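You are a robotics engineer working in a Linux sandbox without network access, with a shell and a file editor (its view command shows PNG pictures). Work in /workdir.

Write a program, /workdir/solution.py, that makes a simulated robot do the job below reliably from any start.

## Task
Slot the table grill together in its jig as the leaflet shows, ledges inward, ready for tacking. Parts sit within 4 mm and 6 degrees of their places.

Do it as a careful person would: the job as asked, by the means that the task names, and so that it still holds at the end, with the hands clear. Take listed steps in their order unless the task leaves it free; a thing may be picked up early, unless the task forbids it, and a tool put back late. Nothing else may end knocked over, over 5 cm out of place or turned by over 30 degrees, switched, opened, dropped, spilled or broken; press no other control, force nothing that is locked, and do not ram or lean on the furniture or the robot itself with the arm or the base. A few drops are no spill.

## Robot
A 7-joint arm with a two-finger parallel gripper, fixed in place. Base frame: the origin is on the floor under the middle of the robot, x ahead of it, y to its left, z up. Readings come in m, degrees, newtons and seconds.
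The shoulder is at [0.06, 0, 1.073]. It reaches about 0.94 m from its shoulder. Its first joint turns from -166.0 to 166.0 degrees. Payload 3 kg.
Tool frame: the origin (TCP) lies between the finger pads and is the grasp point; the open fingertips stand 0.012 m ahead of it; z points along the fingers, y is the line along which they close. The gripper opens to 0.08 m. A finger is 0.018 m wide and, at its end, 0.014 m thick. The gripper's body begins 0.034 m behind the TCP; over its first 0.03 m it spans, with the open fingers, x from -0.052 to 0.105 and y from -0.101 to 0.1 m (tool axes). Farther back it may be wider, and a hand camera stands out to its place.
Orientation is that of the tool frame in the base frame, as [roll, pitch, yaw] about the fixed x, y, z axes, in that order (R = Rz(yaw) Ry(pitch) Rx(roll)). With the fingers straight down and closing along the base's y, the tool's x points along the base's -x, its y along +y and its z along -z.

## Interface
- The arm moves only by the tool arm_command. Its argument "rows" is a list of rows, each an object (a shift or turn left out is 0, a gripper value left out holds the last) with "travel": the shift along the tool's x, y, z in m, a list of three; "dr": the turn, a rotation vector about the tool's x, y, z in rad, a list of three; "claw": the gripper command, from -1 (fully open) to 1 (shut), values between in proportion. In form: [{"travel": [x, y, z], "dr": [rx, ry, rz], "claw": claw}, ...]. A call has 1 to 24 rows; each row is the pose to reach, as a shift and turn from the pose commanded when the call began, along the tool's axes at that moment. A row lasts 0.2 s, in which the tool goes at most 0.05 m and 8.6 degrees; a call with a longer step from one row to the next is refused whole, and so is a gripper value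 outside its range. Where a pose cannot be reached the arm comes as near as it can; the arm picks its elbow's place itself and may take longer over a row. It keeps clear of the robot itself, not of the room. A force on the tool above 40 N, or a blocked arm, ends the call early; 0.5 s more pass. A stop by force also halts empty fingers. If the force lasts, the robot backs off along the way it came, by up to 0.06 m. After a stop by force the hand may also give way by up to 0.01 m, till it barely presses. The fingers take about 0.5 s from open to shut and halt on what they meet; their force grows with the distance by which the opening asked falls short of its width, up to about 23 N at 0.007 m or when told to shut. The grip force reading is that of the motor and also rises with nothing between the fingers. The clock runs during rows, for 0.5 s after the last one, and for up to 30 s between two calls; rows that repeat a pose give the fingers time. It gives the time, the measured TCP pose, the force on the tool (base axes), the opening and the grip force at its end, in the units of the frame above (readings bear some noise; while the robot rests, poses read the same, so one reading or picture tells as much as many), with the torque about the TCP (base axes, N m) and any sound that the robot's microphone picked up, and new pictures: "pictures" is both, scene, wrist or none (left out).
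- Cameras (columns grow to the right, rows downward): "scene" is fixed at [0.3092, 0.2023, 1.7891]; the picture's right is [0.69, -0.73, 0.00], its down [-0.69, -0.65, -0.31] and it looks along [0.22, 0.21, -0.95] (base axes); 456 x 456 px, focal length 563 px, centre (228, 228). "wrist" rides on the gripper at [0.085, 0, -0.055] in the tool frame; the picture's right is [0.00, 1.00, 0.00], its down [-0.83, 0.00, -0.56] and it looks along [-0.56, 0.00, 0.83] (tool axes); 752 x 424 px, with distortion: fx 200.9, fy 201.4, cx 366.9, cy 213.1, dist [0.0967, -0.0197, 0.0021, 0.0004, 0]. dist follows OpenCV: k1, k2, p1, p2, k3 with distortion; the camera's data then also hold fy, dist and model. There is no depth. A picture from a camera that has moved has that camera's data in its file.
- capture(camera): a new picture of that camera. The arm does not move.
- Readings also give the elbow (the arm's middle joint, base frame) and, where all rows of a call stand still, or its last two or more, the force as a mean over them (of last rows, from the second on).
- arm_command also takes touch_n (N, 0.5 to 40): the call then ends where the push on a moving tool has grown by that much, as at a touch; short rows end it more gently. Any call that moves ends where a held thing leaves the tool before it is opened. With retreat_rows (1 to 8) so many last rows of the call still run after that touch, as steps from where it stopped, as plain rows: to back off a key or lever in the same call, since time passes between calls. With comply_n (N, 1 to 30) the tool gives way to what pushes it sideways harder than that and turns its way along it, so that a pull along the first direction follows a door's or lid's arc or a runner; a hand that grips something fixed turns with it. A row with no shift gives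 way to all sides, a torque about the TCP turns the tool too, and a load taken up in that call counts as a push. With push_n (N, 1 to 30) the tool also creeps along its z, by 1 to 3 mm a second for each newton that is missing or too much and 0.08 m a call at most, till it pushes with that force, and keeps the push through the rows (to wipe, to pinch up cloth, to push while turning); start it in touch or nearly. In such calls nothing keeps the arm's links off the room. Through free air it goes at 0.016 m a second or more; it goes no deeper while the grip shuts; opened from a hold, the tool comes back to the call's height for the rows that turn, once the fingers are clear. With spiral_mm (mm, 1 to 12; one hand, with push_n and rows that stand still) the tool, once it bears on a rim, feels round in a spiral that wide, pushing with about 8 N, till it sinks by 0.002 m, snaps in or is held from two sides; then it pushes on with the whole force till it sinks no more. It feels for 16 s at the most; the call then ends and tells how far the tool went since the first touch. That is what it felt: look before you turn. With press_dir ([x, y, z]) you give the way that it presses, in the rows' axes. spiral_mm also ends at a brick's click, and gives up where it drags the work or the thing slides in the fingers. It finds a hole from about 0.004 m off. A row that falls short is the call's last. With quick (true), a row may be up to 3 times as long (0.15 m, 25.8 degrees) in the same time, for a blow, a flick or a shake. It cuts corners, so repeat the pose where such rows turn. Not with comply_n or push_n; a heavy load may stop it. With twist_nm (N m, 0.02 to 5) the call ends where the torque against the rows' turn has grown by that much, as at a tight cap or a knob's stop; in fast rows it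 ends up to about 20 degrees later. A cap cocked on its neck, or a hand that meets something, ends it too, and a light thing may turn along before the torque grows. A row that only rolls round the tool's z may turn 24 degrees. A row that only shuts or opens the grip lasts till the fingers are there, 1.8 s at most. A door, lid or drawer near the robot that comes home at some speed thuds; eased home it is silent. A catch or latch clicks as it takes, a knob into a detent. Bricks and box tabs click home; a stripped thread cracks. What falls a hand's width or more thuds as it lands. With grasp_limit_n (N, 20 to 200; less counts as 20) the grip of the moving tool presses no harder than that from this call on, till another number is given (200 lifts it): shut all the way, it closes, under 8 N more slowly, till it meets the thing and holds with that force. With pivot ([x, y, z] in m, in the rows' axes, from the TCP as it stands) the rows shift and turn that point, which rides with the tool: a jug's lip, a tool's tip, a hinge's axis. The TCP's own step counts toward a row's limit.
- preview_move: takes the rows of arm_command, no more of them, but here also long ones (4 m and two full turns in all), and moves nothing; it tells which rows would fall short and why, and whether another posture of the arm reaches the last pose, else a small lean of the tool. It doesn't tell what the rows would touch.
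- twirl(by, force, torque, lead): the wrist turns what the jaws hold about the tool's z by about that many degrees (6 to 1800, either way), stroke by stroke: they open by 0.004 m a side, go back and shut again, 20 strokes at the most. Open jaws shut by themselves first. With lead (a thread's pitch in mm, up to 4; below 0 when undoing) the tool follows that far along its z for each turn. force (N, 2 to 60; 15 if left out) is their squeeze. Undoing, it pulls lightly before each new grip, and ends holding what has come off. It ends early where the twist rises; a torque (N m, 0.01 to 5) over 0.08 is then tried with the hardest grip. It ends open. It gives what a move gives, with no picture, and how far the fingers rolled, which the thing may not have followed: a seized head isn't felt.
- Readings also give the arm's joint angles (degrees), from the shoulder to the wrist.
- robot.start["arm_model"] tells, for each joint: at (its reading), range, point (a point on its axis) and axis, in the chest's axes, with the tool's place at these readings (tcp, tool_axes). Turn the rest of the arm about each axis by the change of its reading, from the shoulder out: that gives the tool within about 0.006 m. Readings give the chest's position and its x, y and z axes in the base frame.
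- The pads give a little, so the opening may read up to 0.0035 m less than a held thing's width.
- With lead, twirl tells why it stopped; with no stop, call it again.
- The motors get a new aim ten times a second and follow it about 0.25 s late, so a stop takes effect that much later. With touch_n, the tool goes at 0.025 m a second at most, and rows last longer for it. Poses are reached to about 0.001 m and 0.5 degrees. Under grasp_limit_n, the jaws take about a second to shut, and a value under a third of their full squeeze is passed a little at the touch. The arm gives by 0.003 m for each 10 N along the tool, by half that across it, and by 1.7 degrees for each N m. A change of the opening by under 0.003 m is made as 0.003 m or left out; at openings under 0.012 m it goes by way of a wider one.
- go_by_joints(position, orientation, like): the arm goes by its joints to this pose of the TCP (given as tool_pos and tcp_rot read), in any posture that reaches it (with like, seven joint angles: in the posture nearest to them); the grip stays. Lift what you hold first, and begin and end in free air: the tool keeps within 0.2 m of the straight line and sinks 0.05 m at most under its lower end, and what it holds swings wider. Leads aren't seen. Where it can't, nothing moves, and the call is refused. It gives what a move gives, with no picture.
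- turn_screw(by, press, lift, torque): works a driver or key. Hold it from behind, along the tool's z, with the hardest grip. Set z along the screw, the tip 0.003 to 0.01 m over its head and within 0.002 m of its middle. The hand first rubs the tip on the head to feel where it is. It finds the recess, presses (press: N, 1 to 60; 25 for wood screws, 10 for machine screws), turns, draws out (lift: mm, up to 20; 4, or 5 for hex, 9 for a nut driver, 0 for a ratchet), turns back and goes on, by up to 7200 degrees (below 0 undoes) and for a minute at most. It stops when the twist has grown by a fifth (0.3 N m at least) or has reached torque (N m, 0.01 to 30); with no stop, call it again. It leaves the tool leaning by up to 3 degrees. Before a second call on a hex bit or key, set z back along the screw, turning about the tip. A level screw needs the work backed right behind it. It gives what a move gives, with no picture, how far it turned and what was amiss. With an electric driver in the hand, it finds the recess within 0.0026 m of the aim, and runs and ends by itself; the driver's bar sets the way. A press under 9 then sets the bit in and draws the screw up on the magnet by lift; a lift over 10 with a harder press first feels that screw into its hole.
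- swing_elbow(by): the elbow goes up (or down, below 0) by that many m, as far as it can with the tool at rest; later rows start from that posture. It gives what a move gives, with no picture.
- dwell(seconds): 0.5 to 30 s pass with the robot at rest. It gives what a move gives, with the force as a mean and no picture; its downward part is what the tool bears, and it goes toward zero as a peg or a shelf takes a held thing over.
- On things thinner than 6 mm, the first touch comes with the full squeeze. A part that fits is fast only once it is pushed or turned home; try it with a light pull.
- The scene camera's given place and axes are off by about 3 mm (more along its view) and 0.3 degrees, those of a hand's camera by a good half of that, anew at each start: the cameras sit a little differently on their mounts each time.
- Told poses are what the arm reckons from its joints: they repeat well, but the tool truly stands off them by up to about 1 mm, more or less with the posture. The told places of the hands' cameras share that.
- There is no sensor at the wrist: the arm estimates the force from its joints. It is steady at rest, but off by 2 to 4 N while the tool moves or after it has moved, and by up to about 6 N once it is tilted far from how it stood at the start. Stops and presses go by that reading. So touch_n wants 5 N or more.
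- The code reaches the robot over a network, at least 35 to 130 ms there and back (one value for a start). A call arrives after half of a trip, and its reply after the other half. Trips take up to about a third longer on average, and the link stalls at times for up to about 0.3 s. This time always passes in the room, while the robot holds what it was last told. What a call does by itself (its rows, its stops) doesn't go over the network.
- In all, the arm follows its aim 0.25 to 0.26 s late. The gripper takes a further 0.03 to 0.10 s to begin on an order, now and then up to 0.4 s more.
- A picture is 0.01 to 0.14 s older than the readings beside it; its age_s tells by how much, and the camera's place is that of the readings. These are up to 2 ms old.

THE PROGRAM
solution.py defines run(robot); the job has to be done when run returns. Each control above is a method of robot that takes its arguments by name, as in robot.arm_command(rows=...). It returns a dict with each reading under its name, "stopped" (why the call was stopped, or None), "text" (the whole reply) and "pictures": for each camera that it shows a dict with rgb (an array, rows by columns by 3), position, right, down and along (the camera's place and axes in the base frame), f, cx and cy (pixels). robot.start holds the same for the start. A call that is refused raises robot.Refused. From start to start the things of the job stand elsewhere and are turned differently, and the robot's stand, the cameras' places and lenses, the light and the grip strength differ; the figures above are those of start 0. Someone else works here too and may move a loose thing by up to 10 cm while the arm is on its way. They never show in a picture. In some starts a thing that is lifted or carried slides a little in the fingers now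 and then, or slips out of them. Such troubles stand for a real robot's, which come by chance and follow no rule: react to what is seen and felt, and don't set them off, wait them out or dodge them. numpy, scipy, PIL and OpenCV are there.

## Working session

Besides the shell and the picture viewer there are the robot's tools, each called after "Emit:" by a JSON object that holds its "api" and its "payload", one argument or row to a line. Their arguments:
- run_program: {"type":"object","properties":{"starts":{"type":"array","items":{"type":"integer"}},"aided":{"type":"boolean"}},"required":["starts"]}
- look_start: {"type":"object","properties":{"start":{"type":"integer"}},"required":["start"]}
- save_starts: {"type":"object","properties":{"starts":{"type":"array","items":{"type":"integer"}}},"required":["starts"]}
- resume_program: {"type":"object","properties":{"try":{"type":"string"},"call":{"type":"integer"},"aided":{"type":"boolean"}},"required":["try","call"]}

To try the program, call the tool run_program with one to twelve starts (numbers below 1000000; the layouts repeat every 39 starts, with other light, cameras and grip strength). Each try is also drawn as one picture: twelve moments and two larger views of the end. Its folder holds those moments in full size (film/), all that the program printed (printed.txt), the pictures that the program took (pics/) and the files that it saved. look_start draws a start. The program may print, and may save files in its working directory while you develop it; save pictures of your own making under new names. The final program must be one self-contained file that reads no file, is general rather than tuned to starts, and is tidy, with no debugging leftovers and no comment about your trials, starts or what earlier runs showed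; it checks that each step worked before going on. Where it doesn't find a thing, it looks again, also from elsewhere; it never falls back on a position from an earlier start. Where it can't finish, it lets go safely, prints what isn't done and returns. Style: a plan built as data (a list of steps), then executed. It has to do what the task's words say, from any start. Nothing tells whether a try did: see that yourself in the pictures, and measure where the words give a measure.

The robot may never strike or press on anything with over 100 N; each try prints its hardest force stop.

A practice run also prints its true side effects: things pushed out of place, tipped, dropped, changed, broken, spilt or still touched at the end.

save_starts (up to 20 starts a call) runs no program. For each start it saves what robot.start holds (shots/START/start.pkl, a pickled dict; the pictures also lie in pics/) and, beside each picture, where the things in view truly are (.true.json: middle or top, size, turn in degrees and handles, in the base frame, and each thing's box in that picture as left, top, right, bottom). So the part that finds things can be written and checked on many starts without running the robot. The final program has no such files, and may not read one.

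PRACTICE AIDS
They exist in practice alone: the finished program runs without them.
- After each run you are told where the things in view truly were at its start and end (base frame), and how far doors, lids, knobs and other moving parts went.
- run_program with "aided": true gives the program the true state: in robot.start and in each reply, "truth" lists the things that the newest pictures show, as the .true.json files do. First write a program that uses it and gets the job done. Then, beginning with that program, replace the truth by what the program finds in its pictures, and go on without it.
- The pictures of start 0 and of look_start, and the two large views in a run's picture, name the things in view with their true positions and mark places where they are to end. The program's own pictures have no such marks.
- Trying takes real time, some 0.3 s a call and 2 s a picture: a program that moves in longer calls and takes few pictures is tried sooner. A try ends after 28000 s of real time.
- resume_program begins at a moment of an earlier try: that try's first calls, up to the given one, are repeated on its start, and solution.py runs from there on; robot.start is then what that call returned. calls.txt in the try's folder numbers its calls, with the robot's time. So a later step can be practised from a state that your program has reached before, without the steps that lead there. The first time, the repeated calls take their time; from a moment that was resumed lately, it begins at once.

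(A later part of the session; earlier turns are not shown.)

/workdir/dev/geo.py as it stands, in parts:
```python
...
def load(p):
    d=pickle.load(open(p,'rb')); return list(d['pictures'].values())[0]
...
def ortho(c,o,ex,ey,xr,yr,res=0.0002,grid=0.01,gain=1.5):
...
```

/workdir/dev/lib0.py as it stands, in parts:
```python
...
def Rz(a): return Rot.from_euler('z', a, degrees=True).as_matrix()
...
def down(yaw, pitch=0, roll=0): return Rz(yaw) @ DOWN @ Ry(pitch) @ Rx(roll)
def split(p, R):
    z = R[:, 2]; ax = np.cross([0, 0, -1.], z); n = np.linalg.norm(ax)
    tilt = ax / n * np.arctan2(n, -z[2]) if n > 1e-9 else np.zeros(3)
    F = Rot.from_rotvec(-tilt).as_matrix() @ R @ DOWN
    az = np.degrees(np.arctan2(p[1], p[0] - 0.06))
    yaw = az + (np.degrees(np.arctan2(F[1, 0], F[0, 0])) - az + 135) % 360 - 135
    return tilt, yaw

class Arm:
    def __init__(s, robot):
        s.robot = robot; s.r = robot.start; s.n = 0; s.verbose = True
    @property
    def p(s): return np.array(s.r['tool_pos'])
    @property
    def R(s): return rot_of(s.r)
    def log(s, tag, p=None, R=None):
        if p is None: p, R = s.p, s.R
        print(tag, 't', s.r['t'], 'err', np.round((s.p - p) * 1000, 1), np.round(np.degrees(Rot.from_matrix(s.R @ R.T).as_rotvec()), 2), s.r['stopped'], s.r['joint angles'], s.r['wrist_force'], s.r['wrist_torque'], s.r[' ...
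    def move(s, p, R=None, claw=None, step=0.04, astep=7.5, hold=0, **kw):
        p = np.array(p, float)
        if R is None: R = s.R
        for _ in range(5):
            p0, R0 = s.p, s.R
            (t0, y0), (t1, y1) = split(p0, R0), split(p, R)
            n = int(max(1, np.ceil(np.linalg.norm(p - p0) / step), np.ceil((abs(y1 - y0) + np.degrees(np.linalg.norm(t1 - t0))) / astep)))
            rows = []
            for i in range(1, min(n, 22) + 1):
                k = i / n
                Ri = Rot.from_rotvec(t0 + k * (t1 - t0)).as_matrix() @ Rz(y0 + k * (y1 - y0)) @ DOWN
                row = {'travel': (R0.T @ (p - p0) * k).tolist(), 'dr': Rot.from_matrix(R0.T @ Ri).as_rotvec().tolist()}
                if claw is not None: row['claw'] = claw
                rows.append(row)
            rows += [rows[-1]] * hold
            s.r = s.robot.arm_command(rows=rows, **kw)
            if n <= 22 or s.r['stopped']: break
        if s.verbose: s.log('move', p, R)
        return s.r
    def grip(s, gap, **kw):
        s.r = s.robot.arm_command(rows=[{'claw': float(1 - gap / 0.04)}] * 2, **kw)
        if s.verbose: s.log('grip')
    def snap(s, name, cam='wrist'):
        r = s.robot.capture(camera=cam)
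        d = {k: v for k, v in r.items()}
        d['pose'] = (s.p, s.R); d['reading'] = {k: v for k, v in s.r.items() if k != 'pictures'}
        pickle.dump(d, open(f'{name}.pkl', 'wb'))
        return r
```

View /workdir/v/a.png

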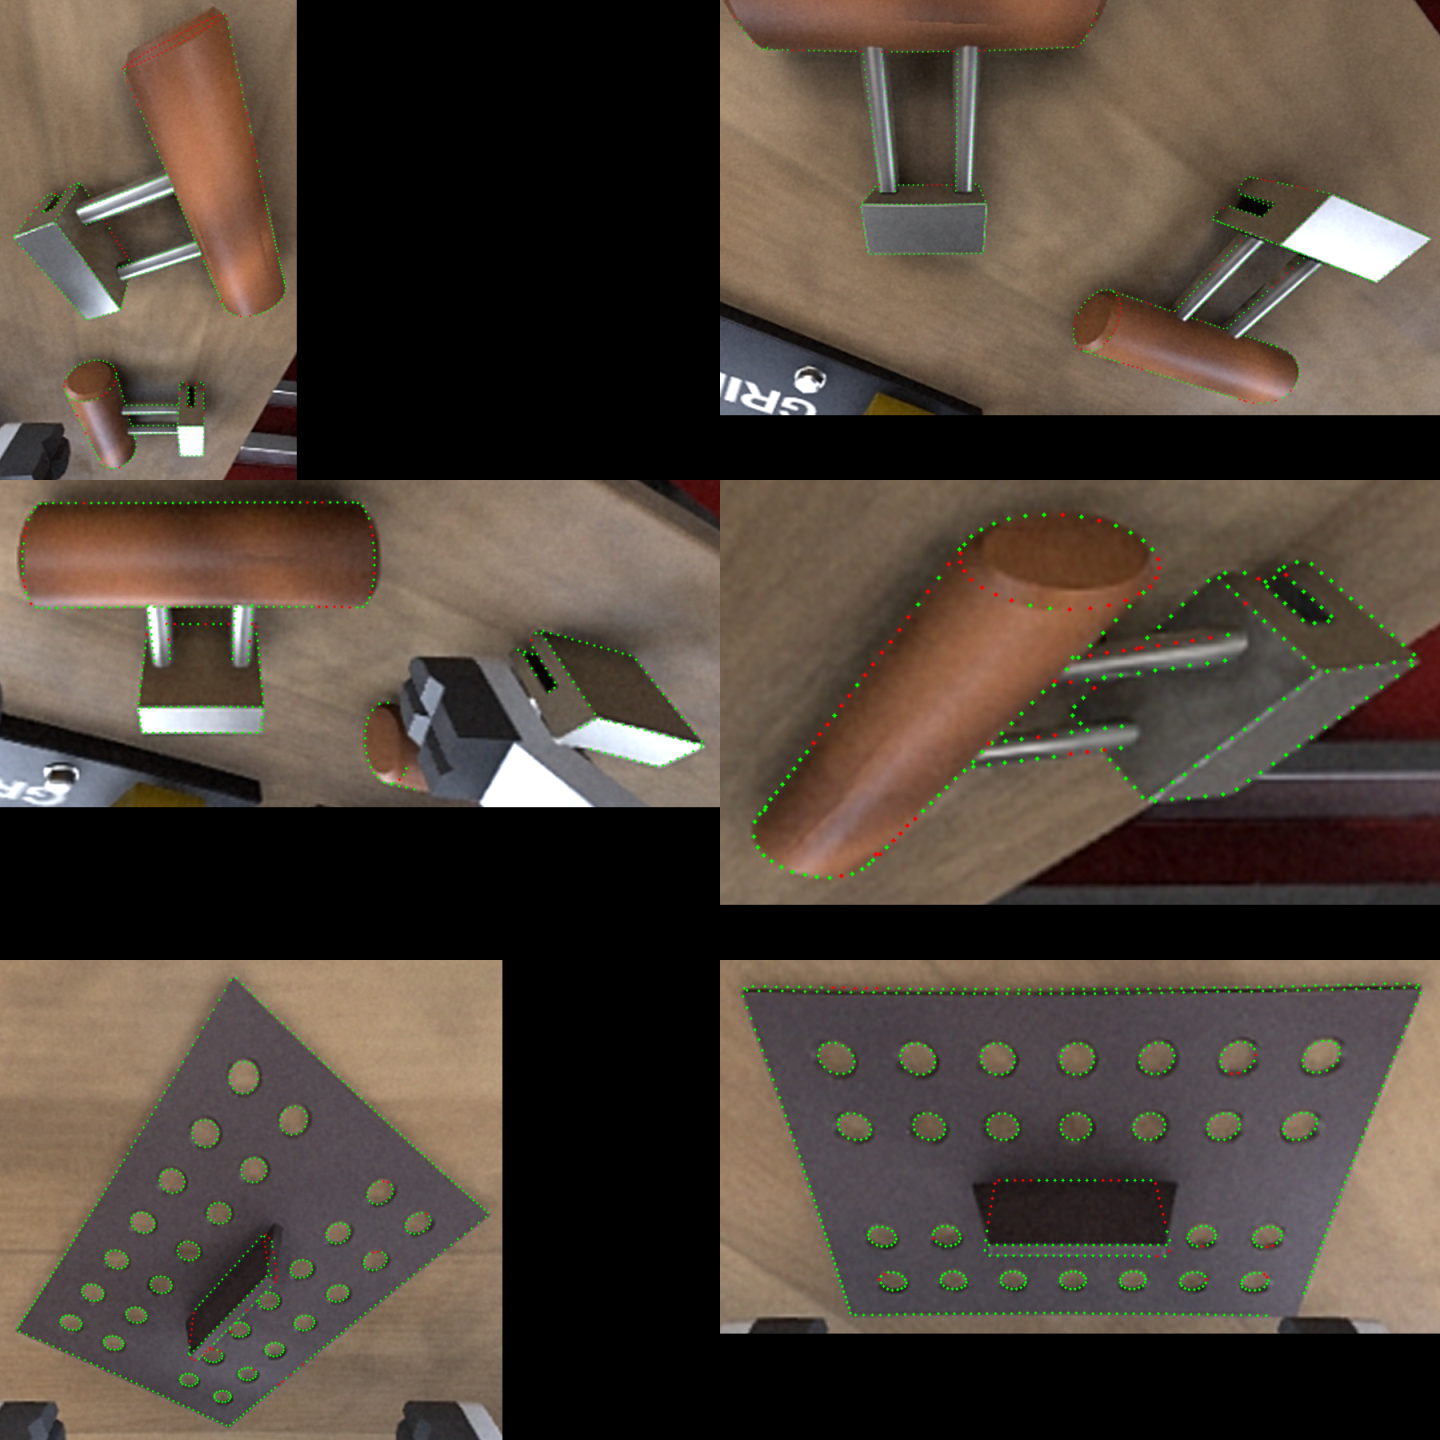

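```bash
cd /workdir; cat > dev/m1.py <<'EOF'
import sys; sys.path.insert(0,'dev')
from geo import *
U=np.array([1,1,0])/2**.5; V=np.array([-1,1,0])/2**.5; Z=np.array([0,0,1.])
def L(n):
    c=load(f'runs/006_start0/{n}.pkl'); c['position']=c['position']+0.00092*c['right']-0.0017*c['down']+0.0045*c['along']; return c
J=0.6753*U-0.0604*V+0.74*Z
a=ortho(L('r0'),J+0.02*Z,-V,U,(0.11,0.36),(-0.22,-0.03),res=0.0003,gain=1.4)
b=ortho(L('r0'),J-0.087*U,-V,Z,(0.11,0.36),(-0.02,0.05),res=0.0003,gain=1.4)
c=cv2.resize(L('r1')['rgb'][:,:,::-1],(a.shape[1],470))
cv2.imwrite('v/a.png',np.hstack([a,cv2.resize(np.vstack([b,c]),(750,a.shape[0]))]))
EOF
python3 dev/m1.py
```

```text
(no output)
```

View /workdir/v/a.png

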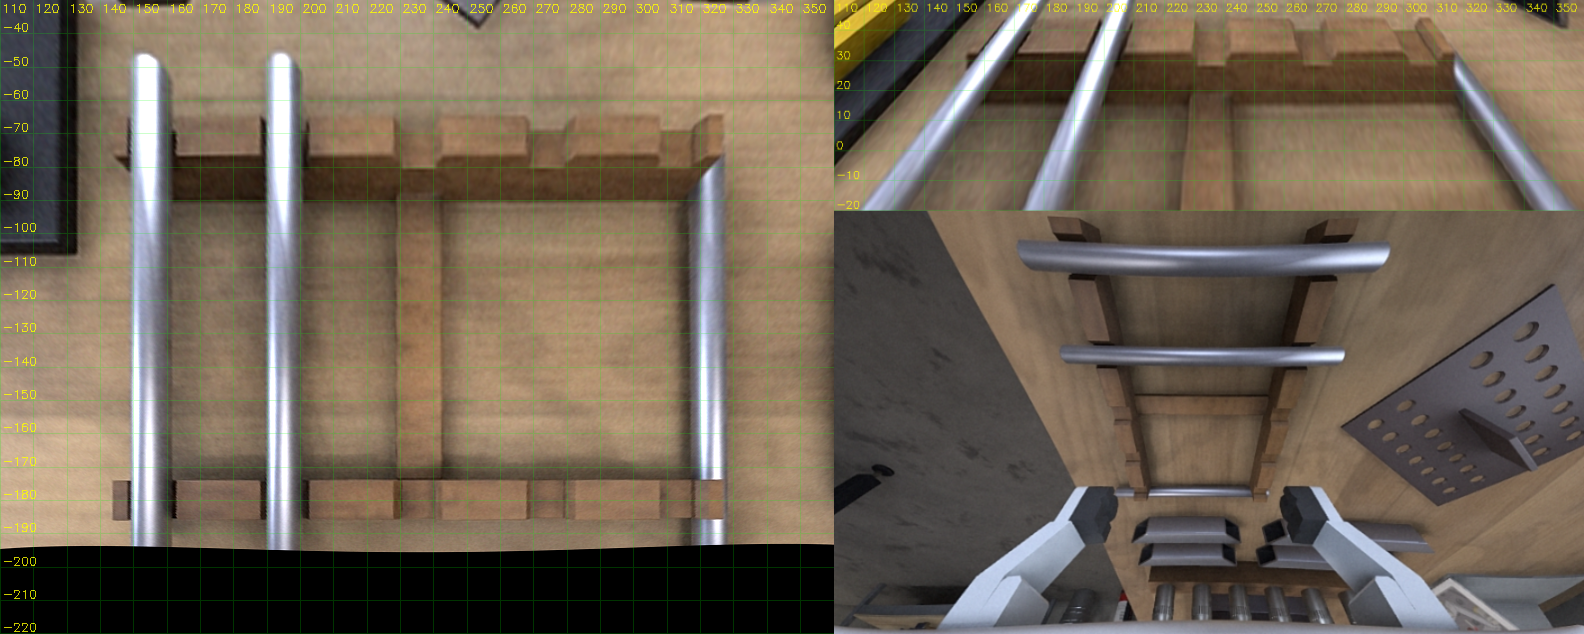

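```bash
cd /workdir; cat dev/lib0.py > solution.py; cat >> solution.py <<'EOF'

def run(robot):
    np.set_printoptions(suppress=True, precision=2)
    a = Arm(robot)
    B = Rz(45)
    J = B @ np.array([0.6753, -0.0604, 0.74])
    def P(u, v, z): return J + B @ np.array([u, v, z]) / 1000
    a.move(P(0, 0, 250), down(45))
    a.move(P(0, 0, 150), down(45))
    p0 = a.p
    def raw(t, n=1, dr=(0, 0, 0), **kw):
        p, R = a.p, a.R
        a.r = robot.arm_command(rows=[{'travel': (np.array(t) / 1000 * min(1, (i + 1) / n)).tolist(), 'dr': np.radians(dr).tolist()} for i in range(n)], **kw)
        print('raw', t, dr, n, 'moved', R.T @ (a.p - p) * 1000, np.degrees(Rot.from_matrix(R.T @ a.R).as_rotvec()), a.r['wrist_force'])
    for t in ([0,0,0],[0,0,0],[0.2,0,0],[0.2,0,0],[0.5,0,0],[0.5,0,0],[-0.5,0,0],[-0.5,0,0],[0,0.5,0],[0,0.5,0],[0,-0.5,0],[0,-0.5,0],[0,0,0.5],[0,0,0.5],[0,0,-1],[1,0,0],[1,0,0],[-2,0,0],[2,0,0],[-2,0,0]):
        raw(t)
    for d in (0.2, 0.2, -0.4, 0.5, -0.5): raw([0,0,0], dr=(0,0,d))
    for d in (0.2, 0.2, -0.4, 0.5, -0.5): raw([0,0,0], dr=(d,0,0))
    for i in range(4):
        raw([0,0,20], 5); raw([0,0,-20], 5)
    for i in range(3):
        raw([0,0,20], 5, touch_n=8); raw([0,0,-20], 1)
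    print('total', a.R.T @ (a.p - p0) * 1000)
EOF
```

```text
(no output)
```

Emit:
{"api": "run_program", "payload": {
  "starts": [0]
}}

```text
start 0: the program ran to its end; ended at 49 s after 46 calls; force stops 0; side effects: none; picture: runs/007_start0/film.png
truly, at the start (base frame, m): end plate middle [0.358, 0.568, 0.798], turned 45.0 degrees; side plate middle [0.296, 0.631, 0.778], turned 45.0 degrees; grill handle middle [0.287, 0.408, 0.752], turned 55.0 degrees; end plate middle [0.388, 0.538, 0.798], turned 45.0 degrees; side plate middle [0.326, 0.6, 0.778], turned 45.0 degrees; grill handle middle [0.364, 0.333, 0.752], turned -104.0 degrees; charcoal plate middle [0.758, 0.31, 0.754], turned 8.0 degrees; grill rod middle [0.541, 0.237, 0.76], turned 45.0 degrees; grill rod middle [0.569, 0.209, 0.76], turned 45.0 degrees; grill rod middle [0.528, 0.421, 0.753], turned 153.0 degrees; grill rod middle [0.609, 0.509, 0.751], turned 177.0 degrees; grill rod middle [0.661, 0.105, 0.745], turned -135.0 degrees; short mitred tube middle [0.698, 0.059, 0.75], turned 45.0 degrees
truly, at the end (base frame, m): end plate middle [0.358, 0.568, 0.798], turned 45.0 degrees; side plate middle [0.296, 0.631, 0.778], turned 45.0 degrees; grill handle middle [0.287, 0.408, 0.752], turned 55.0 degrees; end plate middle [0.388, 0.538, 0.798], turned 45.0 degrees; side plate middle [0.326, 0.6, 0.778], turned 45.0 degrees; charcoal plate middle [0.758, 0.31, 0.754], turned 8.0 degrees; grill rod middle [0.541, 0.237, 0.76], turned 45.0 degrees; grill rod middle [0.569, 0.209, 0.76], turned 45.0 degrees; grill rod middle [0.528, 0.421, 0.753], turned 153.0 degrees; grill rod middle [0.609, 0.509, 0.751], turned 177.0 degrees; grill rod middle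 [0.661, 0.105, 0.745], turned -135.0 degrees; leaflet middle [0.654, 0.739, 0.873], turned -41.0 degrees; long mitred tube middle [0.822, 0.182, 0.75], turned 45.0 degrees; short mitred tube middle [0.698, 0.059, 0.75], turned 45.0 degrees
, 0, 0) 1 moved [ 0.92  0.22 -1.1 ] [0. 0. 0.] [0.9, -1.2, -0.2]
raw [1, 0, 0] (0, 0, 0) 1 moved [ 1.06  0.07 -0.2 ] [0. 0. 0.] [0.8, -0.7, -0.2]
raw [-2, 0, 0] (0, 0, 0) 1 moved [-2.05 -0.21  0.8 ] [0. 0. 0.] [0.6, -1.4, -0.4]
raw [2, 0, 0] (0, 0, 0) 1 moved [ 2.26  0.28 -1.  ] [0. 0. 0.] [-0.3, -1.1, 0.0]
raw [-2, 0, 0] (0, 0, 0) 1 moved [-1.84 -0.14  0.7 ] [0. 0. 0.] [-0.6, -1.8, 0.0]
raw [0, 0, 0] (0, 0, 0.2) 1 moved [ 0.14 -0.    0.1 ] [0. 0. 0.] [-0.6, -1.7, 0.1]
raw [0, 0, 0] (0, 0, 0.2) 1 moved [-0.07  0.07  0.  ] [ 0.  -0.   0.5] [-0.4, -2.0, -0.1]
raw [0, 0, 0] (0, 0, -0.4) 1 moved [-0.   0.  -0.1] [-0.   0.  -0.5] [0.5, -2.2, -0.1]
raw [0, 0, 0] (0, 0, 0.5) 1 moved [ 0.  -0.   0.1] [ 0.  -0.   0.5] [0.3, -1.9, -0.4]
raw [0, 0, 0] (0, 0, -0.5) 1 moved [-0.   0.  -0.2] [-0.   0.  -0.6] [0.4, -1.5, -0.4]
raw [0, 0, 0] (0.2, 0, 0) 1 moved [ 0.  -0.   0.1] [ 0.  -0.   0.1] [0.2, -1.5, -0.5]
raw [0, 0, 0] (0.2, 0, 0) 1 moved [-0.21 -1.06 -0.11] [0.5 0.  0. ] [0.0, -1.1, 0.4]
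raw [0, 0, 0] (-0.4, 0, 0) 1 moved [ 0.21  1.06 -0.2 ] [-0.5 -0.  -0. ] [0.5, -1.7, -0.4]
raw [0, 0, 0] (0.5, 0, 0) 1 moved [-0.07 -0.92  0.1 ] [0.5 0.  0. ] [-0.4, -1.9, 0.0]
raw [0, 0, 0] (-0.5, 0, 0) 1 moved [-0.  -0.  -0.1] [-0.6 -0.   0. ] [-0.7, -0.8, 0.1]
raw [0, 0, 20] (0, 0, 0) 5 moved [-0.1   0.71 20.21] [ 0.1  0.  -0. ] [-0.7, -1.0, -0.4]
raw [0, 0, -20] (0, 0, 0) 5 moved [  0.18  -0.39 -20.3 ] [0. 0. 0.] [-1.0, -1.2, -1.2]
raw [0, 0, 20] (0, 0, 0) 5 moved [ 0.18 -0.53 20.9 ] [0. 0. 0.] [0.3, -0.7, 0.0]
raw [0, 0, -20] (0, 0, 0) 5 moved [ -0.25   0.6  -20.4 ] [0. 0. 0.] [0.2, -0.8, 0.4]
raw [0, 0, 20] (0, 0, 0) 5 moved [ 0.18 -0.24 19.6 ] [0. 0. 0.] [0.9, -0.1, -0.7]
raw [0, 0, -20] (0, 0, 0) 5 moved [  0.04   0.32 -20.2 ] [0. 0. 0.] [-0.2, -0.4, -0.3]
raw [0, 0, 20] (0, 0, 0) 5 moved [-0.18 -0.46 20.5 ] [0. 0. 0.] [-0.4, -1.0, 0.4]
raw [0, 0, -20] (0, 0, 0) 5 moved [ -0.18   0.53 -20.1 ] [0. 0. 0.] [-0.7, -1.4, -1.0]
raw [0, 0, 20] (0, 0, 0) 5 moved [ 0.04 -0.53 20.7 ] [0. 0. 0.] [-0.9, -0.8, 0.0]
raw [0, 0, -20] (0, 0, 0) 1 moved [  0.11   0.81 -20.6 ] [-0.1 -0.   0. ] [-0.6, -1.0, -0.7]
raw [0, 0, 20] (0, 0, 0) 5 moved [-0.18 -0.78 20.4 ] [ 0.1  0.  -0. ] [1.6, -0.4, -0.8]
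raw [0, 0, -20] (0, 0, 0) 1 moved [  0.18   0.32 -20.6 ] [-0.1 -0.   0. ] [-0.4, -1.0, -1.0]
raw [0, 0, 20] (0, 0, 0) 5 moved [-0.6  -0.49 20.2 ] [ 0.1  0.  -0. ] [0.2, -0.4, 0.1]
raw [0, 0, -20] (0, 0, 0) 1 moved [  0.74   0.17 -20.1 ] [-0.1 -0.   0. ] [-0.2, -0.8, -0.4]
total [ 0.99 -0.85  0.19]
```

```bash
cd /workdir; cat runs/007_start0/printed.txt | cut -c1-120
```

```text
move t 3.0 err [0.3 0.3 0.3] [-0.28 -0.14  0.1 ] None [27.9, 20.0, 17.2, 104.8, -7.3, 56.3, 3.1] [-0.3, -0.5, -0.5] [0.1
move t 4.2 err [-0.6  1.   0.1] [0.28 0.14 0.  ] None [28.8, 28.4, 15.6, 108.3, -10.1, 44.6, 4.9] [-0.4, -0.6, -0.8] [0.
raw [0, 0, 0] (0, 0, 0) 1 moved [ 0.21 -0.35  0.1 ] [ 0.  -0.   0.1] [-0.3, -0.7, -1.0]
raw [0, 0, 0] (0, 0, 0) 1 moved [0. 0. 0.] [0. 0. 0.] [-0.4, -0.6, -0.8]
raw [0.2, 0, 0] (0, 0, 0) 1 moved [0. 0. 0.] [0. 0. 0.] [-0.4, -0.7, -1.0]
raw [0.2, 0, 0] (0, 0, 0) 1 moved [0. 0. 0.] [0. 0. 0.] [-0.5, -0.7, -0.8]
raw [0.5, 0, 0] (0, 0, 0) 1 moved [ 0.92 -0.07 -0.2 ] [0. 0. 0.] [0.3, 0.3, -0.7]
raw [0.5, 0, 0] (0, 0, 0) 1 moved [-0.07  0.07  0.1 ] [0. 0. 0.] [0.4, 0.4, -0.8]
raw [-0.5, 0, 0] (0, 0, 0) 1 moved [0. 0. 0.] [0. 0. 0.] [0.4, 0.4, -0.7]
raw [-0.5, 0, 0] (0, 0, 0) 1 moved [0. 0. 0.] [0. 0. 0.] [0.4, 0.4, -0.7]
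raw [0, 0.5, 0] (0, 0, 0) 1 moved [-0.85  0.28  0.1 ] [-0.   0.1  0. ] [1.1, 0.3, -0.6]
raw [0, 0.5, 0] (0, 0, 0) 1 moved [ 0.07 -0.07 -0.2 ] [ 0.  -0.1 -0. ] [1.3, 0.2, -0.5]
raw [0, -0.5, 0] (0, 0, 0) 1 moved [-0.07 -0.07  0.1 ] [0. 0. 0.] [1.2, 0.4, -0.6]
raw [0, -0.5, 0] (0, 0, 0) 1 moved [0. 0. 0.] [0. 0. 0.] [1.2, 0.3, -0.5]
raw [0, 0, 0.5] (0, 0, 0) 1 moved [ 0.28 -0.15  1.2 ] [-0.   0.1  0. ] [1.3, -0.1, -0.1]
raw [0, 0, 0.5] (0, 0, 0) 1 moved [ 0.   0.  -0.2] [ 0.  -0.1 -0. ] [1.2, -0.2, -0.1]
raw [0, 0, -1] (0, 0, 0) 1 moved [ 0.  -0.   0.1] [0. 0. 0.] [1.1, -0.1, -0.1]
raw [1, 0, 0] (0, 0, 0) 1 moved [ 0.92  0.22 -1.1 ] [0. 0. 0.] [0.9, -1.2, -0.2]
raw [1, 0, 0] (0, 0, 0) 1 moved [ 1.06  0.07 -0.2 ] [0. 0. 0.] [0.8, -0.7, -0.2]
raw [-2, 0, 0] (0, 0, 0) 1 moved [-2.05 -0.21  0.8 ] [0. 0. 0.] [0.6, -1.4, -0.4]
raw [2, 0, 0] (0, 0, 0) 1 moved [ 2.26  0.28 -1.  ] [0. 0. 0.] [-0.3, -1.1, 0.0]
raw [-2, 0, 0] (0, 0, 0) 1 moved [-1.84 -0.14  0.7 ] [0. 0. 0.] [-0.6, -1.8, 0.0]
raw [0, 0, 0] (0, 0, 0.2) 1 moved [ 0.14 -0.    0.1 ] [0. 0. 0.] [-0.6, -1.7, 0.1]
raw [0, 0, 0] (0, 0, 0.2) 1 moved [-0.07  0.07  0.  ] [ 0.  -0.   0.5] [-0.4, -2.0, -0.1]
raw [0, 0, 0] (0, 0, -0.4) 1 moved [-0.   0.  -0.1] [-0.   0.  -0.5] [0.5, -2.2, -0.1]
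raw [0, 0, 0] (0, 0, 0.5) 1 moved [ 0.  -0.   0.1] [ 0.  -0.   0.5] [0.3, -1.9, -0.4]
raw [0, 0, 0] (0, 0, -0.5) 1 moved [-0.   0.  -0.2] [-0.   0.  -0.6] [0.4, -1.5, -0.4]
raw [0, 0, 0] (0.2, 0, 0) 1 moved [ 0.  -0.   0.1] [ 0.  -0.   0.1] [0.2, -1.5, -0.5]
raw [0, 0, 0] (0.2, 0, 0) 1 moved [-0.21 -1.06 -0.11] [0.5 0.  0. ] [0.0, -1.1, 0.4]
raw [0, 0, 0] (-0.4, 0, 0) 1 moved [ 0.21  1.06 -0.2 ] [-0.5 -0.  -0. ] [0.5, -1.7, -0.4]
raw [0, 0, 0] (0.5, 0, 0) 1 moved [-0.07 -0.92  0.1 ] [0.5 0.  0. ] [-0.4, -1.9, 0.0]
raw [0, 0, 0] (-0.5, 0, 0) 1 moved [-0.  -0.  -0.1] [-0.6 -0.   0. ] [-0.7, -0.8, 0.1]
raw [0, 0, 20] (0, 0, 0) 5 moved [-0.1   0.71 20.21] [ 0.1  0.  -0. ] [-0.7, -1.0, -0.4]
raw [0, 0, -20] (0, 0, 0) 5 moved [  0.18  -0.39 -20.3 ] [0. 0. 0.] [-1.0, -1.2, -1.2]
raw [0, 0, 20] (0, 0, 0) 5 moved [ 0.18 -0.53 20.9 ] [0. 0. 0.] [0.3, -0.7, 0.0]
raw [0, 0, -20] (0, 0, 0) 5 moved [ -0.25   0.6  -20.4 ] [0. 0. 0.] [0.2, -0.8, 0.4]
raw [0, 0, 20] (0, 0, 0) 5 moved [ 0.18 -0.24 19.6 ] [0. 0. 0.] [0.9, -0.1, -0.7]
raw [0, 0, -20] (0, 0, 0) 5 moved [  0.04   0.32 -20.2 ] [0. 0. 0.] [-0.2, -0.4, -0.3]
raw [0, 0, 20] (0, 0, 0) 5 moved [-0.18 -0.46 20.5 ] [0. 0. 0.] [-0.4, -1.0, 0.4]
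raw [0, 0, -20] (0, 0, 0) 5 moved [ -0.18   0.53 -20.1 ] [0. 0. 0.] [-0.7, -1.4, -1.0]
raw [0, 0, 20] (0, 0, 0) 5 moved [ 0.04 -0.53 20.7 ] [0. 0. 0.] [-0.9, -0.8, 0.0]
raw [0, 0, -20] (0, 0, 0) 1 moved [  0.11   0.81 -20.6 ] [-0.1 -0.   0. ] [-0.6, -1.0, -0.7]
raw [0, 0, 20] (0, 0, 0) 5 moved [-0.18 -0.78 20.4 ] [ 0.1  0.  -0. ] [1.6, -0.4, -0.8]
raw [0, 0, -20] (0, 0, 0) 1 moved [  0.18   0.32 -20.6 ] [-0.1 -0.   0. ] [-0.4, -1.0, -1.0]
raw [0, 0, 20] (0, 0, 0) 5 moved [-0.6  -0.49 20.2 ] [ 0.1  0.  -0. ] [0.2, -0.4, 0.1]
raw [0, 0, -20] (0, 0, 0) 1 moved [  0.74   0.17 -20.1 ] [-0.1 -0.   0. ] [-0.2, -0.8, -0.4]
total [ 0.99 -0.85  0.19]
```

```bash
cd /workdir; cat > dev/m1.py <<'EOF'
import sys; sys.path.insert(0,'dev')
from geo import *
def L(n):
    d=pickle.load(open(f'runs/006_start0/{n}.pkl','rb')); c=d['pictures']['wrist']; c['position']=c['position']+0.00092*c['right']-0.0017*c['down']+0.0045*c['along']; return c,d['pose']
ims=[]
for n in ('f20','f60'):
    c,(p,R)=L(n); p=p+np.array([0.0005,0.00015,0])
    ims.append(ortho(c,p+R[:,0]*0.009,R[:,1],-R[:,2],(-0.02,0.075),(-0.02,0.045),res=0.00012,gain=1.0,grid=0.005))
cv2.imwrite('v/a.png',np.hstack(ims))
EOF
python3 dev/m1.py
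```

```text
(no output)
```

View /workdir/v/a.png

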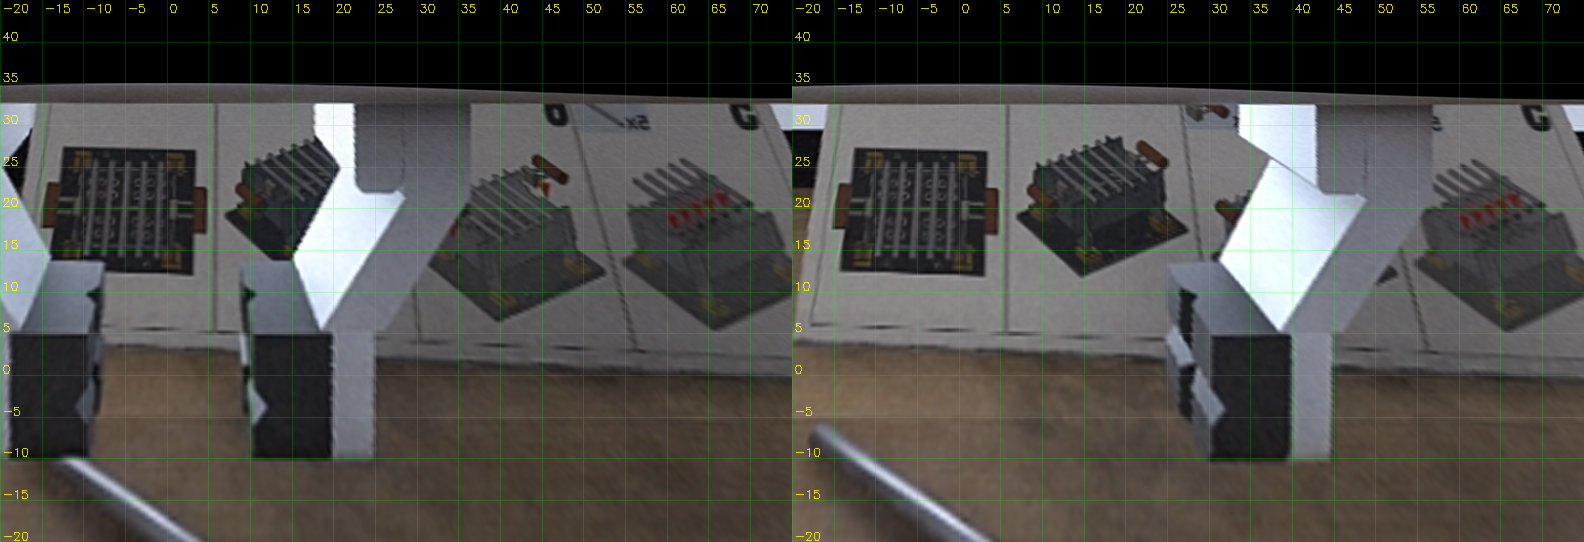

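```bash
cd /workdir; python3 - <<'EOF'
s=open('dev/lib0.py').read()
s=s.replace("s.verbose = True\n","s.verbose = True; s.cp = s.p; s.cR = s.R\n")
s=s.replace("p0, R0 = s.p, s.R\n","p0, R0 = s.cp, s.cR\n").replace("if R is None: R = s.R\n        for","if R is None: R = s.cR\n        for")
s=s.replace("            if n <= 22 or s.r['stopped']: break","""            s.cp, s.cR = p0 + k * (p - p0), Ri
            if s.r['stopped'] or np.linalg.norm(s.cp - s.p) > 0.004: s.cp, s.cR = s.p, s.R
            if n <= 22 or s.r['stopped']: break""")
s=s.replace("s.r['joint angles'], s.r['wrist_force'], s.r['wrist_torque'], s.r['finger_gap'], s.r['grasp_force'])","s.r['wrist_force'], s.r['finger_gap'], s.r['grasp_force'], [l for l in s.r['text'].split('\\n') if l.split(':')[0] not in KNOWN])")
s=s.replace("class Arm:","KNOWN = 't,tool_pos,tcp_rot,wrist_force,mean force,wrist_torque,finger_gap,grasp_force,joint angles,elbow,chest position,chest axes'.split(',') + [\"joints allow a turn about the tool's z of\"]\nclass Arm:")
open('dev/lib0.py','w').write(s)
EOF
cat dev/lib0.py > solution.py; cat >> solution.py <<'EOF'

def run(robot):
    np.set_printoptions(suppress=True, precision=2)
    a = Arm(robot)
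    B = Rz(45)
    J = B @ np.array([0.6749, -0.0602, 0.74])
    def P(u, v, z): return J + B @ np.array([u, v, z]) / 1000
    def Q(x, y, z): return B.T @ (np.array([x, y, z]) - J) * 1000
    def quiet(f, *k, **kw):
        a.verbose = False; f(*k, **kw); a.verbose = True
    def carry(name, src, ysrc, dst, ydst, gap, rel, lift=190, pre=20, pitch=0):
        print('==', name)
        src = np.array(src, float); dst = np.array(dst, float)
        quiet(a.move, [a.cp[0], a.cp[1], 0.74 + lift / 1000])
        quiet(a.move, P(src[0], src[1], lift), down(45 + ysrc, pitch), claw=1 - gap / 40)
        quiet(a.move, P(*(src + [0, 0, 25])))
        a.move(P(*src), touch_n=6)
        a.grip(0); a.snap(name + '_a')
        a.move(P(*(src + [0, 0, 30])), step=0.01)
        quiet(a.move, P(src[0], src[1], lift))
        quiet(a.move, P(dst[0], dst[1], lift), down(45 + ydst))
        a.move(P(*(dst + [0, 0, pre])), hold=1); a.snap(name + '_b')
        a.move(P(*dst), touch_n=10, step=0.004)
        a.grip(rel / 1000)
        a.move(P(*(dst + [0, 0, 40])), step=0.01); a.snap(name + '_c')
    a.move(P(-170, -60, 200), down(45), claw=0.5)
    a.move(P(-200, -100, 30))
    a.move(P(-200, -100, 5), touch_n=6, step=0.002); print(a.p, a.r['text'])
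    a.grip(0.02); print(a.p)
    r = Q(0.528, 0.421, 0.761); carry('rodA', r, 153 - 45, (-125, -235, 28.5), 0, 30, 20)
    r = Q(0.609, 0.509, 0.759); carry('rodB', r, 177 - 45, (-125, -275, 28.5), 0, 30, 20)
    carry('end1', (-20, 160, 6 + 84), 0, (0, -80, 8 + 84), 0, 14, 14, lift=220, pre=20)
    carry('end2', (-20, 203, 6 + 84), 0, (0, 80, 8 + 84), 180, 14, 14, lift=220, pre=20)
    carry('side1', (-20, 254, 6 + 44), 0, (60, 0, 48 + 44), 90, 14, 14, lift=220, pre=72)
    carry('side2', (-20, 297, 6 + 44), 0, (-60, 0, 48 + 44), 90, 14, 14, lift=220, pre=72)
    r = Q(0.758, 0.3095, 0.74 + 0.028); carry('char', r, 8 - 45, (0, 0, 53 + 28), 90, 20, 14, lift=220, pre=70)
    carry('rod1', (-125, -155, 24), 0, (0, 0, 109 + 4), 0, 20, 15)
    carry('rod2', (-125, -195, 24), 0, (0, 28, 109 + 4), 0, 20, 15)
    carry('rod3', (-125, -235, 24), 0, (0, -28, 109 + 4), 0, 20, 15)
    carry('rod4', (-125, -275, 24), 0, (0, 56, 109 + 4), 0, 20, 15)
    r = Q(0.661, 0.105, 0.753); carry('rod5', r, 0, (0, -56, 109 + 8), 0, 20, 15)
    for name, x, y, yaw, v, yd in (('h1', 0.287, 0.4073, 55, 1, 90), ('h2', 0.3648, 0.3334, -104.5, -1, -90)):
        c = np.array([x, y, 0.755]) + Rz(yaw) @ [-0.024 + 0.0195, 0, 0]
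        carry(name, Q(*c), yaw - 45, (0, v * 99.5, 89 + 15), yd, 40, 36, pre=30)
    a.move(P(0, 0, 220), down(45)); a.snap('final')
EOF
```

```text
(no output)
```

Emit:
{"api": "run_program", "payload": {
  "starts": [0]
}}

```text
start 0: the program ran to its end; ended at 306 s after 219 calls; force stops 4, the hardest at 41 N; side effects: none; picture: runs/008_start0/film.png
truly, at the start (base frame, m): end plate middle [0.358, 0.568, 0.798], turned 45.0 degrees; side plate middle [0.296, 0.631, 0.778], turned 45.0 degrees; grill handle middle [0.287, 0.408, 0.752], turned 55.0 degrees; end plate middle [0.388, 0.538, 0.798], turned 45.0 degrees; side plate middle [0.326, 0.6, 0.778], turned 45.0 degrees; grill handle middle [0.364, 0.333, 0.752], turned -104.0 degrees; charcoal plate middle [0.758, 0.31, 0.754], turned 8.0 degrees; grill rod middle [0.541, 0.237, 0.76], turned 45.0 degrees; grill rod middle [0.569, 0.209, 0.76], turned 45.0 degrees; grill rod middle [0.528, 0.421, 0.753], turned 153.0 degrees; grill rod middle [0.609, 0.509, 0.751], turned 177.0 degrees; grill rod middle [0.661, 0.105, 0.745], turned -135.0 degrees; short mitred tube middle [0.698, 0.059, 0.75], turned 45.0 degrees
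truly, at the end (base frame, m): end plate middle [0.469, 0.485, 0.8], turned -135.0 degrees; side plate middle [0.478, 0.392, 0.85], turned 135.0 degrees; grill handle middle [0.436, 0.556, 0.768], turned 7.0 degrees; end plate middle [0.571, 0.383, 0.8], turned 45.0 degrees; side plate middle [0.562, 0.476, 0.85], turned 135.0 degrees; grill handle middle [0.366, 0.338, 0.752], turned -104.0 degrees; charcoal plate middle [0.522, 0.435, 0.867], turned 135.0 degrees; grill rod middle [0.522, 0.435, 0.886], turned 45.0 degrees; grill rod middle [0.501, 0.454, 0.879], turned 45.0 degrees; grill rod middle [0.54, 0.414, 0.879], turned 45.0 degrees; grill rod middle [0.482, 0.475, 0.879], turned 45.0 degrees; grill rod middle [0.561, 0.395, 0.879], turned -135.0 degrees; leaflet middle [0.654, 0.739, 0.873], turned -41.0 degrees; long mitred tube middle [0.822, 0.182, 0.75], turned 45.0 degrees
 the hardest at 41 N']
move t 254.2 err [-1.1  0.1  0. ] [-0.35  0.35  0.  ] None [-0.1, 0.1, -0.5] 0.0152 0.0 ['stops so far: 4, the hardest at 41 N']
== h1
move t 260.2 err [-1.4 -0.7  0.8] [-0.49  0.35 -0.4 ] None [0.0, -2.1, 0.0] 0.0402 0.0 ['stops so far: 4, the hardest at 41 N']
grip t 261.5 err [0. 0. 0.] [0. 0. 0.] None [0.0, -1.8, -0.2] 0.025 23.3 ['stops so far: 4, the hardest at 41 N']
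move t 263.1 err [-1.1 -0.3  1.3] [-0.49  0.34  0.1 ] None [0.1, -1.9, -1.7] 0.025 22.4 ['stops so far: 4, the hardest at 41 N']
move t 268.6 err [-1.6 -0.   0.2] [-0.14  0.28 -0.3 ] None [0.5, -1.6, -0.5] 0.025 23.1 ['stops so far: 4, the hardest at 41 N']
move t 270.9 err [-0.   0.5  4.7] [ 0.07 -0.07 -0.2 ] None [0.6, -1.5, 6.5] 0.0252 22.8 ['stops so far: 4, the hardest at 41 N']
grip t 272.5 err [0. 0. 0.] [0. 0. 0.] None [0.4, -1.4, -0.7] 0.0362 0.1 ['stops so far: 4, the hardest at 41 N']
move t 273.9 err [-1.2 -0.6 -5.3] [-0.35  0.35  0.  ] None [-0.7, 0.3, -0.7] 0.0362 0.0 ['stops so far: 4, the hardest at 41 N']
== h2
move t 282.6 err [ 0.9 -0.3  0.7] [-0.17 -0.27  0.3 ] None [-0.4, -1.0, -0.4] 0.0402 0.1 ['stops so far: 4, the hardest at 41 N']
grip t 283.9 err [0. 0. 0.] [0. 0. 0.] None [-0.1, -1.3, -0.6] 0.025 23.1 ['stops so far: 4, the hardest at 41 N']
move t 285.3 err [ 1.3 -1.1  0.1] [-0.07 -0.29  0.2 ] stopped in row 4: the held thing left the tool; the commanded pose is now the measured one [0.3, -1.5, -0.4] 0.0 16.7 ['stops so far: 4, the hardest at 41 N', 'stopped in row 4: the held thing left the tool; the commanded pose is now the measured one']
move t 297.3 err [-0.2  0.1 -0.1] [-0.    0.14  0.2 ] None [0.5, -0.6, -0.1] 0.0 16.9 ['stops so far: 4, the hardest at 41 N']
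move t 300.1 err [0.1 1.6 4.9] [0.07 0.07 0.2 ] stopped in row 8: the force on the tool changed by as much as was asked; the commanded pose now lies on the row's line, as far along as the tool got [-0.1, -0.7, 2.3] 0.0 16.4 ['stops so far: 4, the hardest at 41 N', "stopped in row 8: the force on the tool changed by as much as was asked; the commanded pose now lies on the row's line, as far along as the tool got"]
grip t 301.3 err [0. 0. 0.] [0. 0. 0.] None [0.6, -1.0, 1.5] 0.036 0.0 ['stops so far: 4, the hardest at 41 N']
move t 302.7 err [-0.3 -1.4 -0.4] [-0.07  0.07  0.  ] None [-0.2, -1.1, 0.1] 0.036 0.0 ['stops so far: 4, the hardest at 41 N']
move t 305.9 err [ 0.  -1.2 -0.5] [-0.21 -0.35 -0.  ] None [0.4, -1.9, -1.4] 0.036 0.0 ['stops so far: 4, the hardest at 41 N']
```

```bash
cd /workdir; cat runs/008_start0/printed.txt | cut -c1-220 | head -75
```

```text
move t 2.3 err [-0.2  0.2 -0.3] [-0.14 -0.28 -0.  ] None [-0.9, -0.7, -0.3] 0.0196 0.1 []
move t 3.9 err [ 0.6 -0.   0. ] [-0.   -0.28 -0.1 ] None [-1.2, -0.3, 0.4] 0.0196 0.0 []
move t 7.0 err [0.3 0.3 7.5] [-0.07 -0.21 -0.1 ] stopped in row 12: the force on the tool changed by as much as was asked; the commanded pose now lies on the row's line, as far along as the tool got [0.6, -0.8, -0.3] 0.0
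[0.45 0.22 0.75] t: 7.0
tool_pos: [0.4494, 0.2228, 0.7525]
tcp_rot: [-179.8, 0.1, -135.1]
wrist_force: [0.6, -0.8, -0.3]
wrist_torque: [0.25, -0.12, -0.23]
finger_gap: 0.0196
grasp_force: 0.0
joint angles: [24.4, 25.7, 3.6, 144.1, -9.6, 10.2, -7.9]
elbow: [0.2499, 0.0919, 1.322]
joints allow a turn about the tool's z of: [180.0, -240.0]
chest position: [-0.0002, -0.0002, 1.0728]
chest axes: [[1.0, 0.0, 0.0], [0.0, 1.0, 0.0], [0.0, 0.0, 1.0]]
stopped in row 12: the force on the tool changed by as much as was asked; the commanded pose now lies on the row's line, as far along as the tool got
grip t 8.0 err [0. 0. 0.] [0. 0. 0.] None [0.7, -0.9, 0.1] 0.0196 0.1 []
[0.45 0.22 0.75]
== rodA
move t 16.3 err [-1.1  0.  -0.4] [-0.09  0.27  0.  ] None [-0.1, -1.0, 0.2] 0.0296 0.0 []
grip t 17.5 err [0. 0. 0.] [0. 0. 0.] None [-0.5, -1.2, -0.1] 0.0092 22.6 []
move t 19.1 err [-0.7 -0.7 -0.5] [-0.09  0.27  0.  ] None [-1.3, -1.1, -1.7] 0.0092 23.1 []
move t 25.8 err [-0.5  0.2 -0.2] [-0.07 -0.07  0.2 ] None [0.4, -1.4, 0.3] 0.0 15.5 []
move t 27.8 err [ 0.9 -0.2  8.6] [-0.14 -0.    0.1 ] stopped in row 6: the force on the tool changed by as much as was asked; the commanded pose now lies on the row's line, as far along as the tool got [-1.3, -1.0, 0.2] 
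grip t 29.0 err [0. 0. 0.] [0. 0. 0.] None [-1.2, -0.8, -0.2] 0.02 0.0 []
move t 30.4 err [-0.6  0.3  0.2] [ 0.07 -0.07  0.  ] None [-0.5, -0.9, -1.0] 0.02 0.0 []
== rodB
move t 39.4 err [0.  0.3 1.3] [ 0.09 -0.21 -0.3 ] None [0.1, -1.2, 1.2] 0.03 0.3 []
grip t 40.6 err [0. 0. 0.] [0. 0. 0.] None [1.5, -1.7, 1.6] 0.009 23.1 []
move t 42.2 err [-0.4  0.3  1. ] [-0.01 -0.2  -0.3 ] None [-0.6, 0.0, -1.9] 0.009 23.3 []
move t 49.4 err [-0.9  0.1  0.2] [0.14 0.14 0.1 ] None [-1.4, -1.0, -1.4] 0.009 23.0 []
move t 51.3 err [-0.7  0.5  1.9] [ 0.07  0.21 -0.  ] None [-1.3, -1.6, 4.6] 0.009 22.4 []
grip t 53.2 err [0. 0. 0.] [0. 0. 0.] None [0.2, -1.5, 0.2] 0.02 0.2 []
move t 54.8 err [-1.   0.4 -0.5] [ 0.07  0.21 -0.  ] None [-0.6, -0.9, -1.2] 0.02 0.1 []
== end1
move t 63.7 err [0.2 0.6 0.6] [ 0.21 -0.07  0.1 ] None [-0.2, -0.2, 0.2] 0.014 0.0 []
grip t 64.9 err [0. 0. 0.] [0. 0. 0.] None [0.5, -0.3, 0.3] 0.0028 22.9 []
move t 66.4 err [-0.   0.   0.2] [ 0.21 -0.07  0.1 ] None [0.3, -0.7, -3.9] 0.0028 22.8 []
move t 71.1 err [-0.2  0.1  0.5] [ 0.21 -0.07 -0.2 ] None [0.1, -0.5, -3.6] 0.0028 23.3 []
move t 73.1 err [0.6 0.1 0.7] [ 0.21 -0.07 -0.2 ] None [1.6, -0.8, -2.6] 0.003 22.8 []
grip t 74.3 err [0. 0. 0.] [0. 0. 0.] None [1.0, -0.4, -0.8] 0.014 0.1 []
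move t 75.9 err [-0.5 -0.4  0. ] [ 0.21 -0.07 -0.2 ] None [-0.9, -1.1, -1.9] 0.014 0.1 []
== end2
move t 82.3 err [0.3 0.6 0.1] [ 0.21 -0.07 -0.2 ] None [0.2, -0.8, -0.4] 0.014 0.1 []
grip t 83.5 err [0. 0. 0.] [0. 0. 0.] None [0.4, -0.8, -0.6] 0.003 23.4 []
move t 85.1 err [0.1 0.4 0.4] [ 0.14 -0.   -0.2 ] None [-1.3, -1.0, -4.3] 0.0028 23.4 []
move t 94.0 err [-0.3  0.3  1. ] [ 0.21 -0.07  0.  ] None [0.3, -1.5, -2.7] 0.0028 22.8 []
move t 96.0 err [-0.   0.4  0.5] [ 0.07 -0.07  0.  ] None [-0.6, -0.4, -4.2] 0.0028 23.1 []
grip t 97.0 err [0. 0. 0.] [0. 0. 0.] None [-0.5, -0.3, -1.3] 0.014 0.0 []
move t 98.6 err [ 0.1 -0.   0.7] [ 0.07 -0.07  0.  ] None [1.2, -0.3, -1.2] 0.014 0.1 []
== side1
move t 109.0 err [0.8 0.6 1.2] [ 0.28 -0.    0.  ] None [0.4, -1.3, 0.0] 0.014 0.0 []
grip t 110.2 err [0. 0. 0.] [0. 0. 0.] None [0.5, -1.2, 0.1] 0.0028 22.6 []
move t 111.6 err [0.7 0.4 0.8] [0.21 0.07 0.  ] None [-0.5, -0.9, -3.0] 0.0028 23.3 []
move t 117.6 err [-0.   0.1  1.3] [-0.   -0.28  0.  ] None [0.5, -1.7, -4.1] 0.0028 23.0 []
move t 121.1 err [ 0.1  0.7 31.3] [ 0.07 -0.21  0.  ] stopped in row 14: the force on the tool changed by as much as was asked; the commanded pose now lies on the row's line, as far along as the tool got [-0.2, -0.4, -2.
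grip t 122.3 err [0. 0. 0.] [0. 0. 0.] None [-0.1, -0.6, -0.9] 0.014 0.0 []
move t 123.1 err [ 0.2 -0.8 -0.4] [-0.14 -0.   -0.  ] None [0.0, -0.4, -0.8] 0.014 0.0 []
== side2
move t 130.7 err [-0.2 -0.6  1.1] [ 0.    0.14 -0.1 ] None [0.3, -2.0, 0.9] 0.014 0.0 []
grip t 131.9 err [0. 0. 0.] [0. 0. 0.] None [-0.6, -2.8, 1.1] 0.0028 22.8 []
move t 133.2 err [ 0.2 -0.7 -0.2] [-0.07  0.21 -0.1 ] None [-0.2, -1.9, -3.3] 0.0028 23.3 []
move t 138.9 err [-0.6 -0.4  0. ] [ 0.14 -0.   -0.1 ] None [-0.5, -1.8, -3.6] 0.0028 22.9 []
move t 142.3 err [ 0.1 -0.5 31. ] [ 0.14 -0.   -0.1 ] stopped in row 14: the force on the tool changed by as much as was asked; the commanded pose now lies on the row's line, as far along as the tool got [0.3, -0.5, -1.9
grip t 143.5 err [0. 0. 0.] [0. 0. 0.] None [0.4, -0.6, -1.1] 0.014 0.0 []
move t 144.4 err [-1.   0.5  0.2] [0. 0. 0.] None [-0.1, -0.7, -0.1] 0.014 0.1 []
== char
move t 152.9 err [-1.1 -0.4 -0.6] [-0.04  0.3   0.1 ] None [-0.5, -0.1, -0.1] 0.0198 0.1 []
grip t 154.2 err [0. 0. 0.] [0. 0. 0.] None [0.1, 0.4, -0.1] 0.004 23.1 []
move t 155.8 err [-0.9  0.  -1.4] [-0.04  0.3   0.1 ] None [0.0, -1.2, -3.0] 0.004 22.9 []
move t 162.6 err [-0.1 -0.1 -0.3] [ 0.07  0.35 -0.1 ] None [-0.6, -0.4, -3.4] 0.004 23.2 []
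move t 164.5 err [ 0.2  0.3 59.3] [ 0.07  0.07 -0.2 ] stopped in row 6: the force on the tool changed by as much as was asked; the commanded pose now lies on the row's line, as far along as the tool got [-0.2, -0.3, -2.3
grip t 165.7 err [0. 0. 0.] [0. 0. 0.] None [0.8, 0.0, -1.0] 0.014 0.0 []
move t 166.7 err [0.2 0.  7.4] [ 0.07 -0.21 -0.  ] None [-1.2, -3.8, 14.5] 0.0148 2.8 []
== rod1
```

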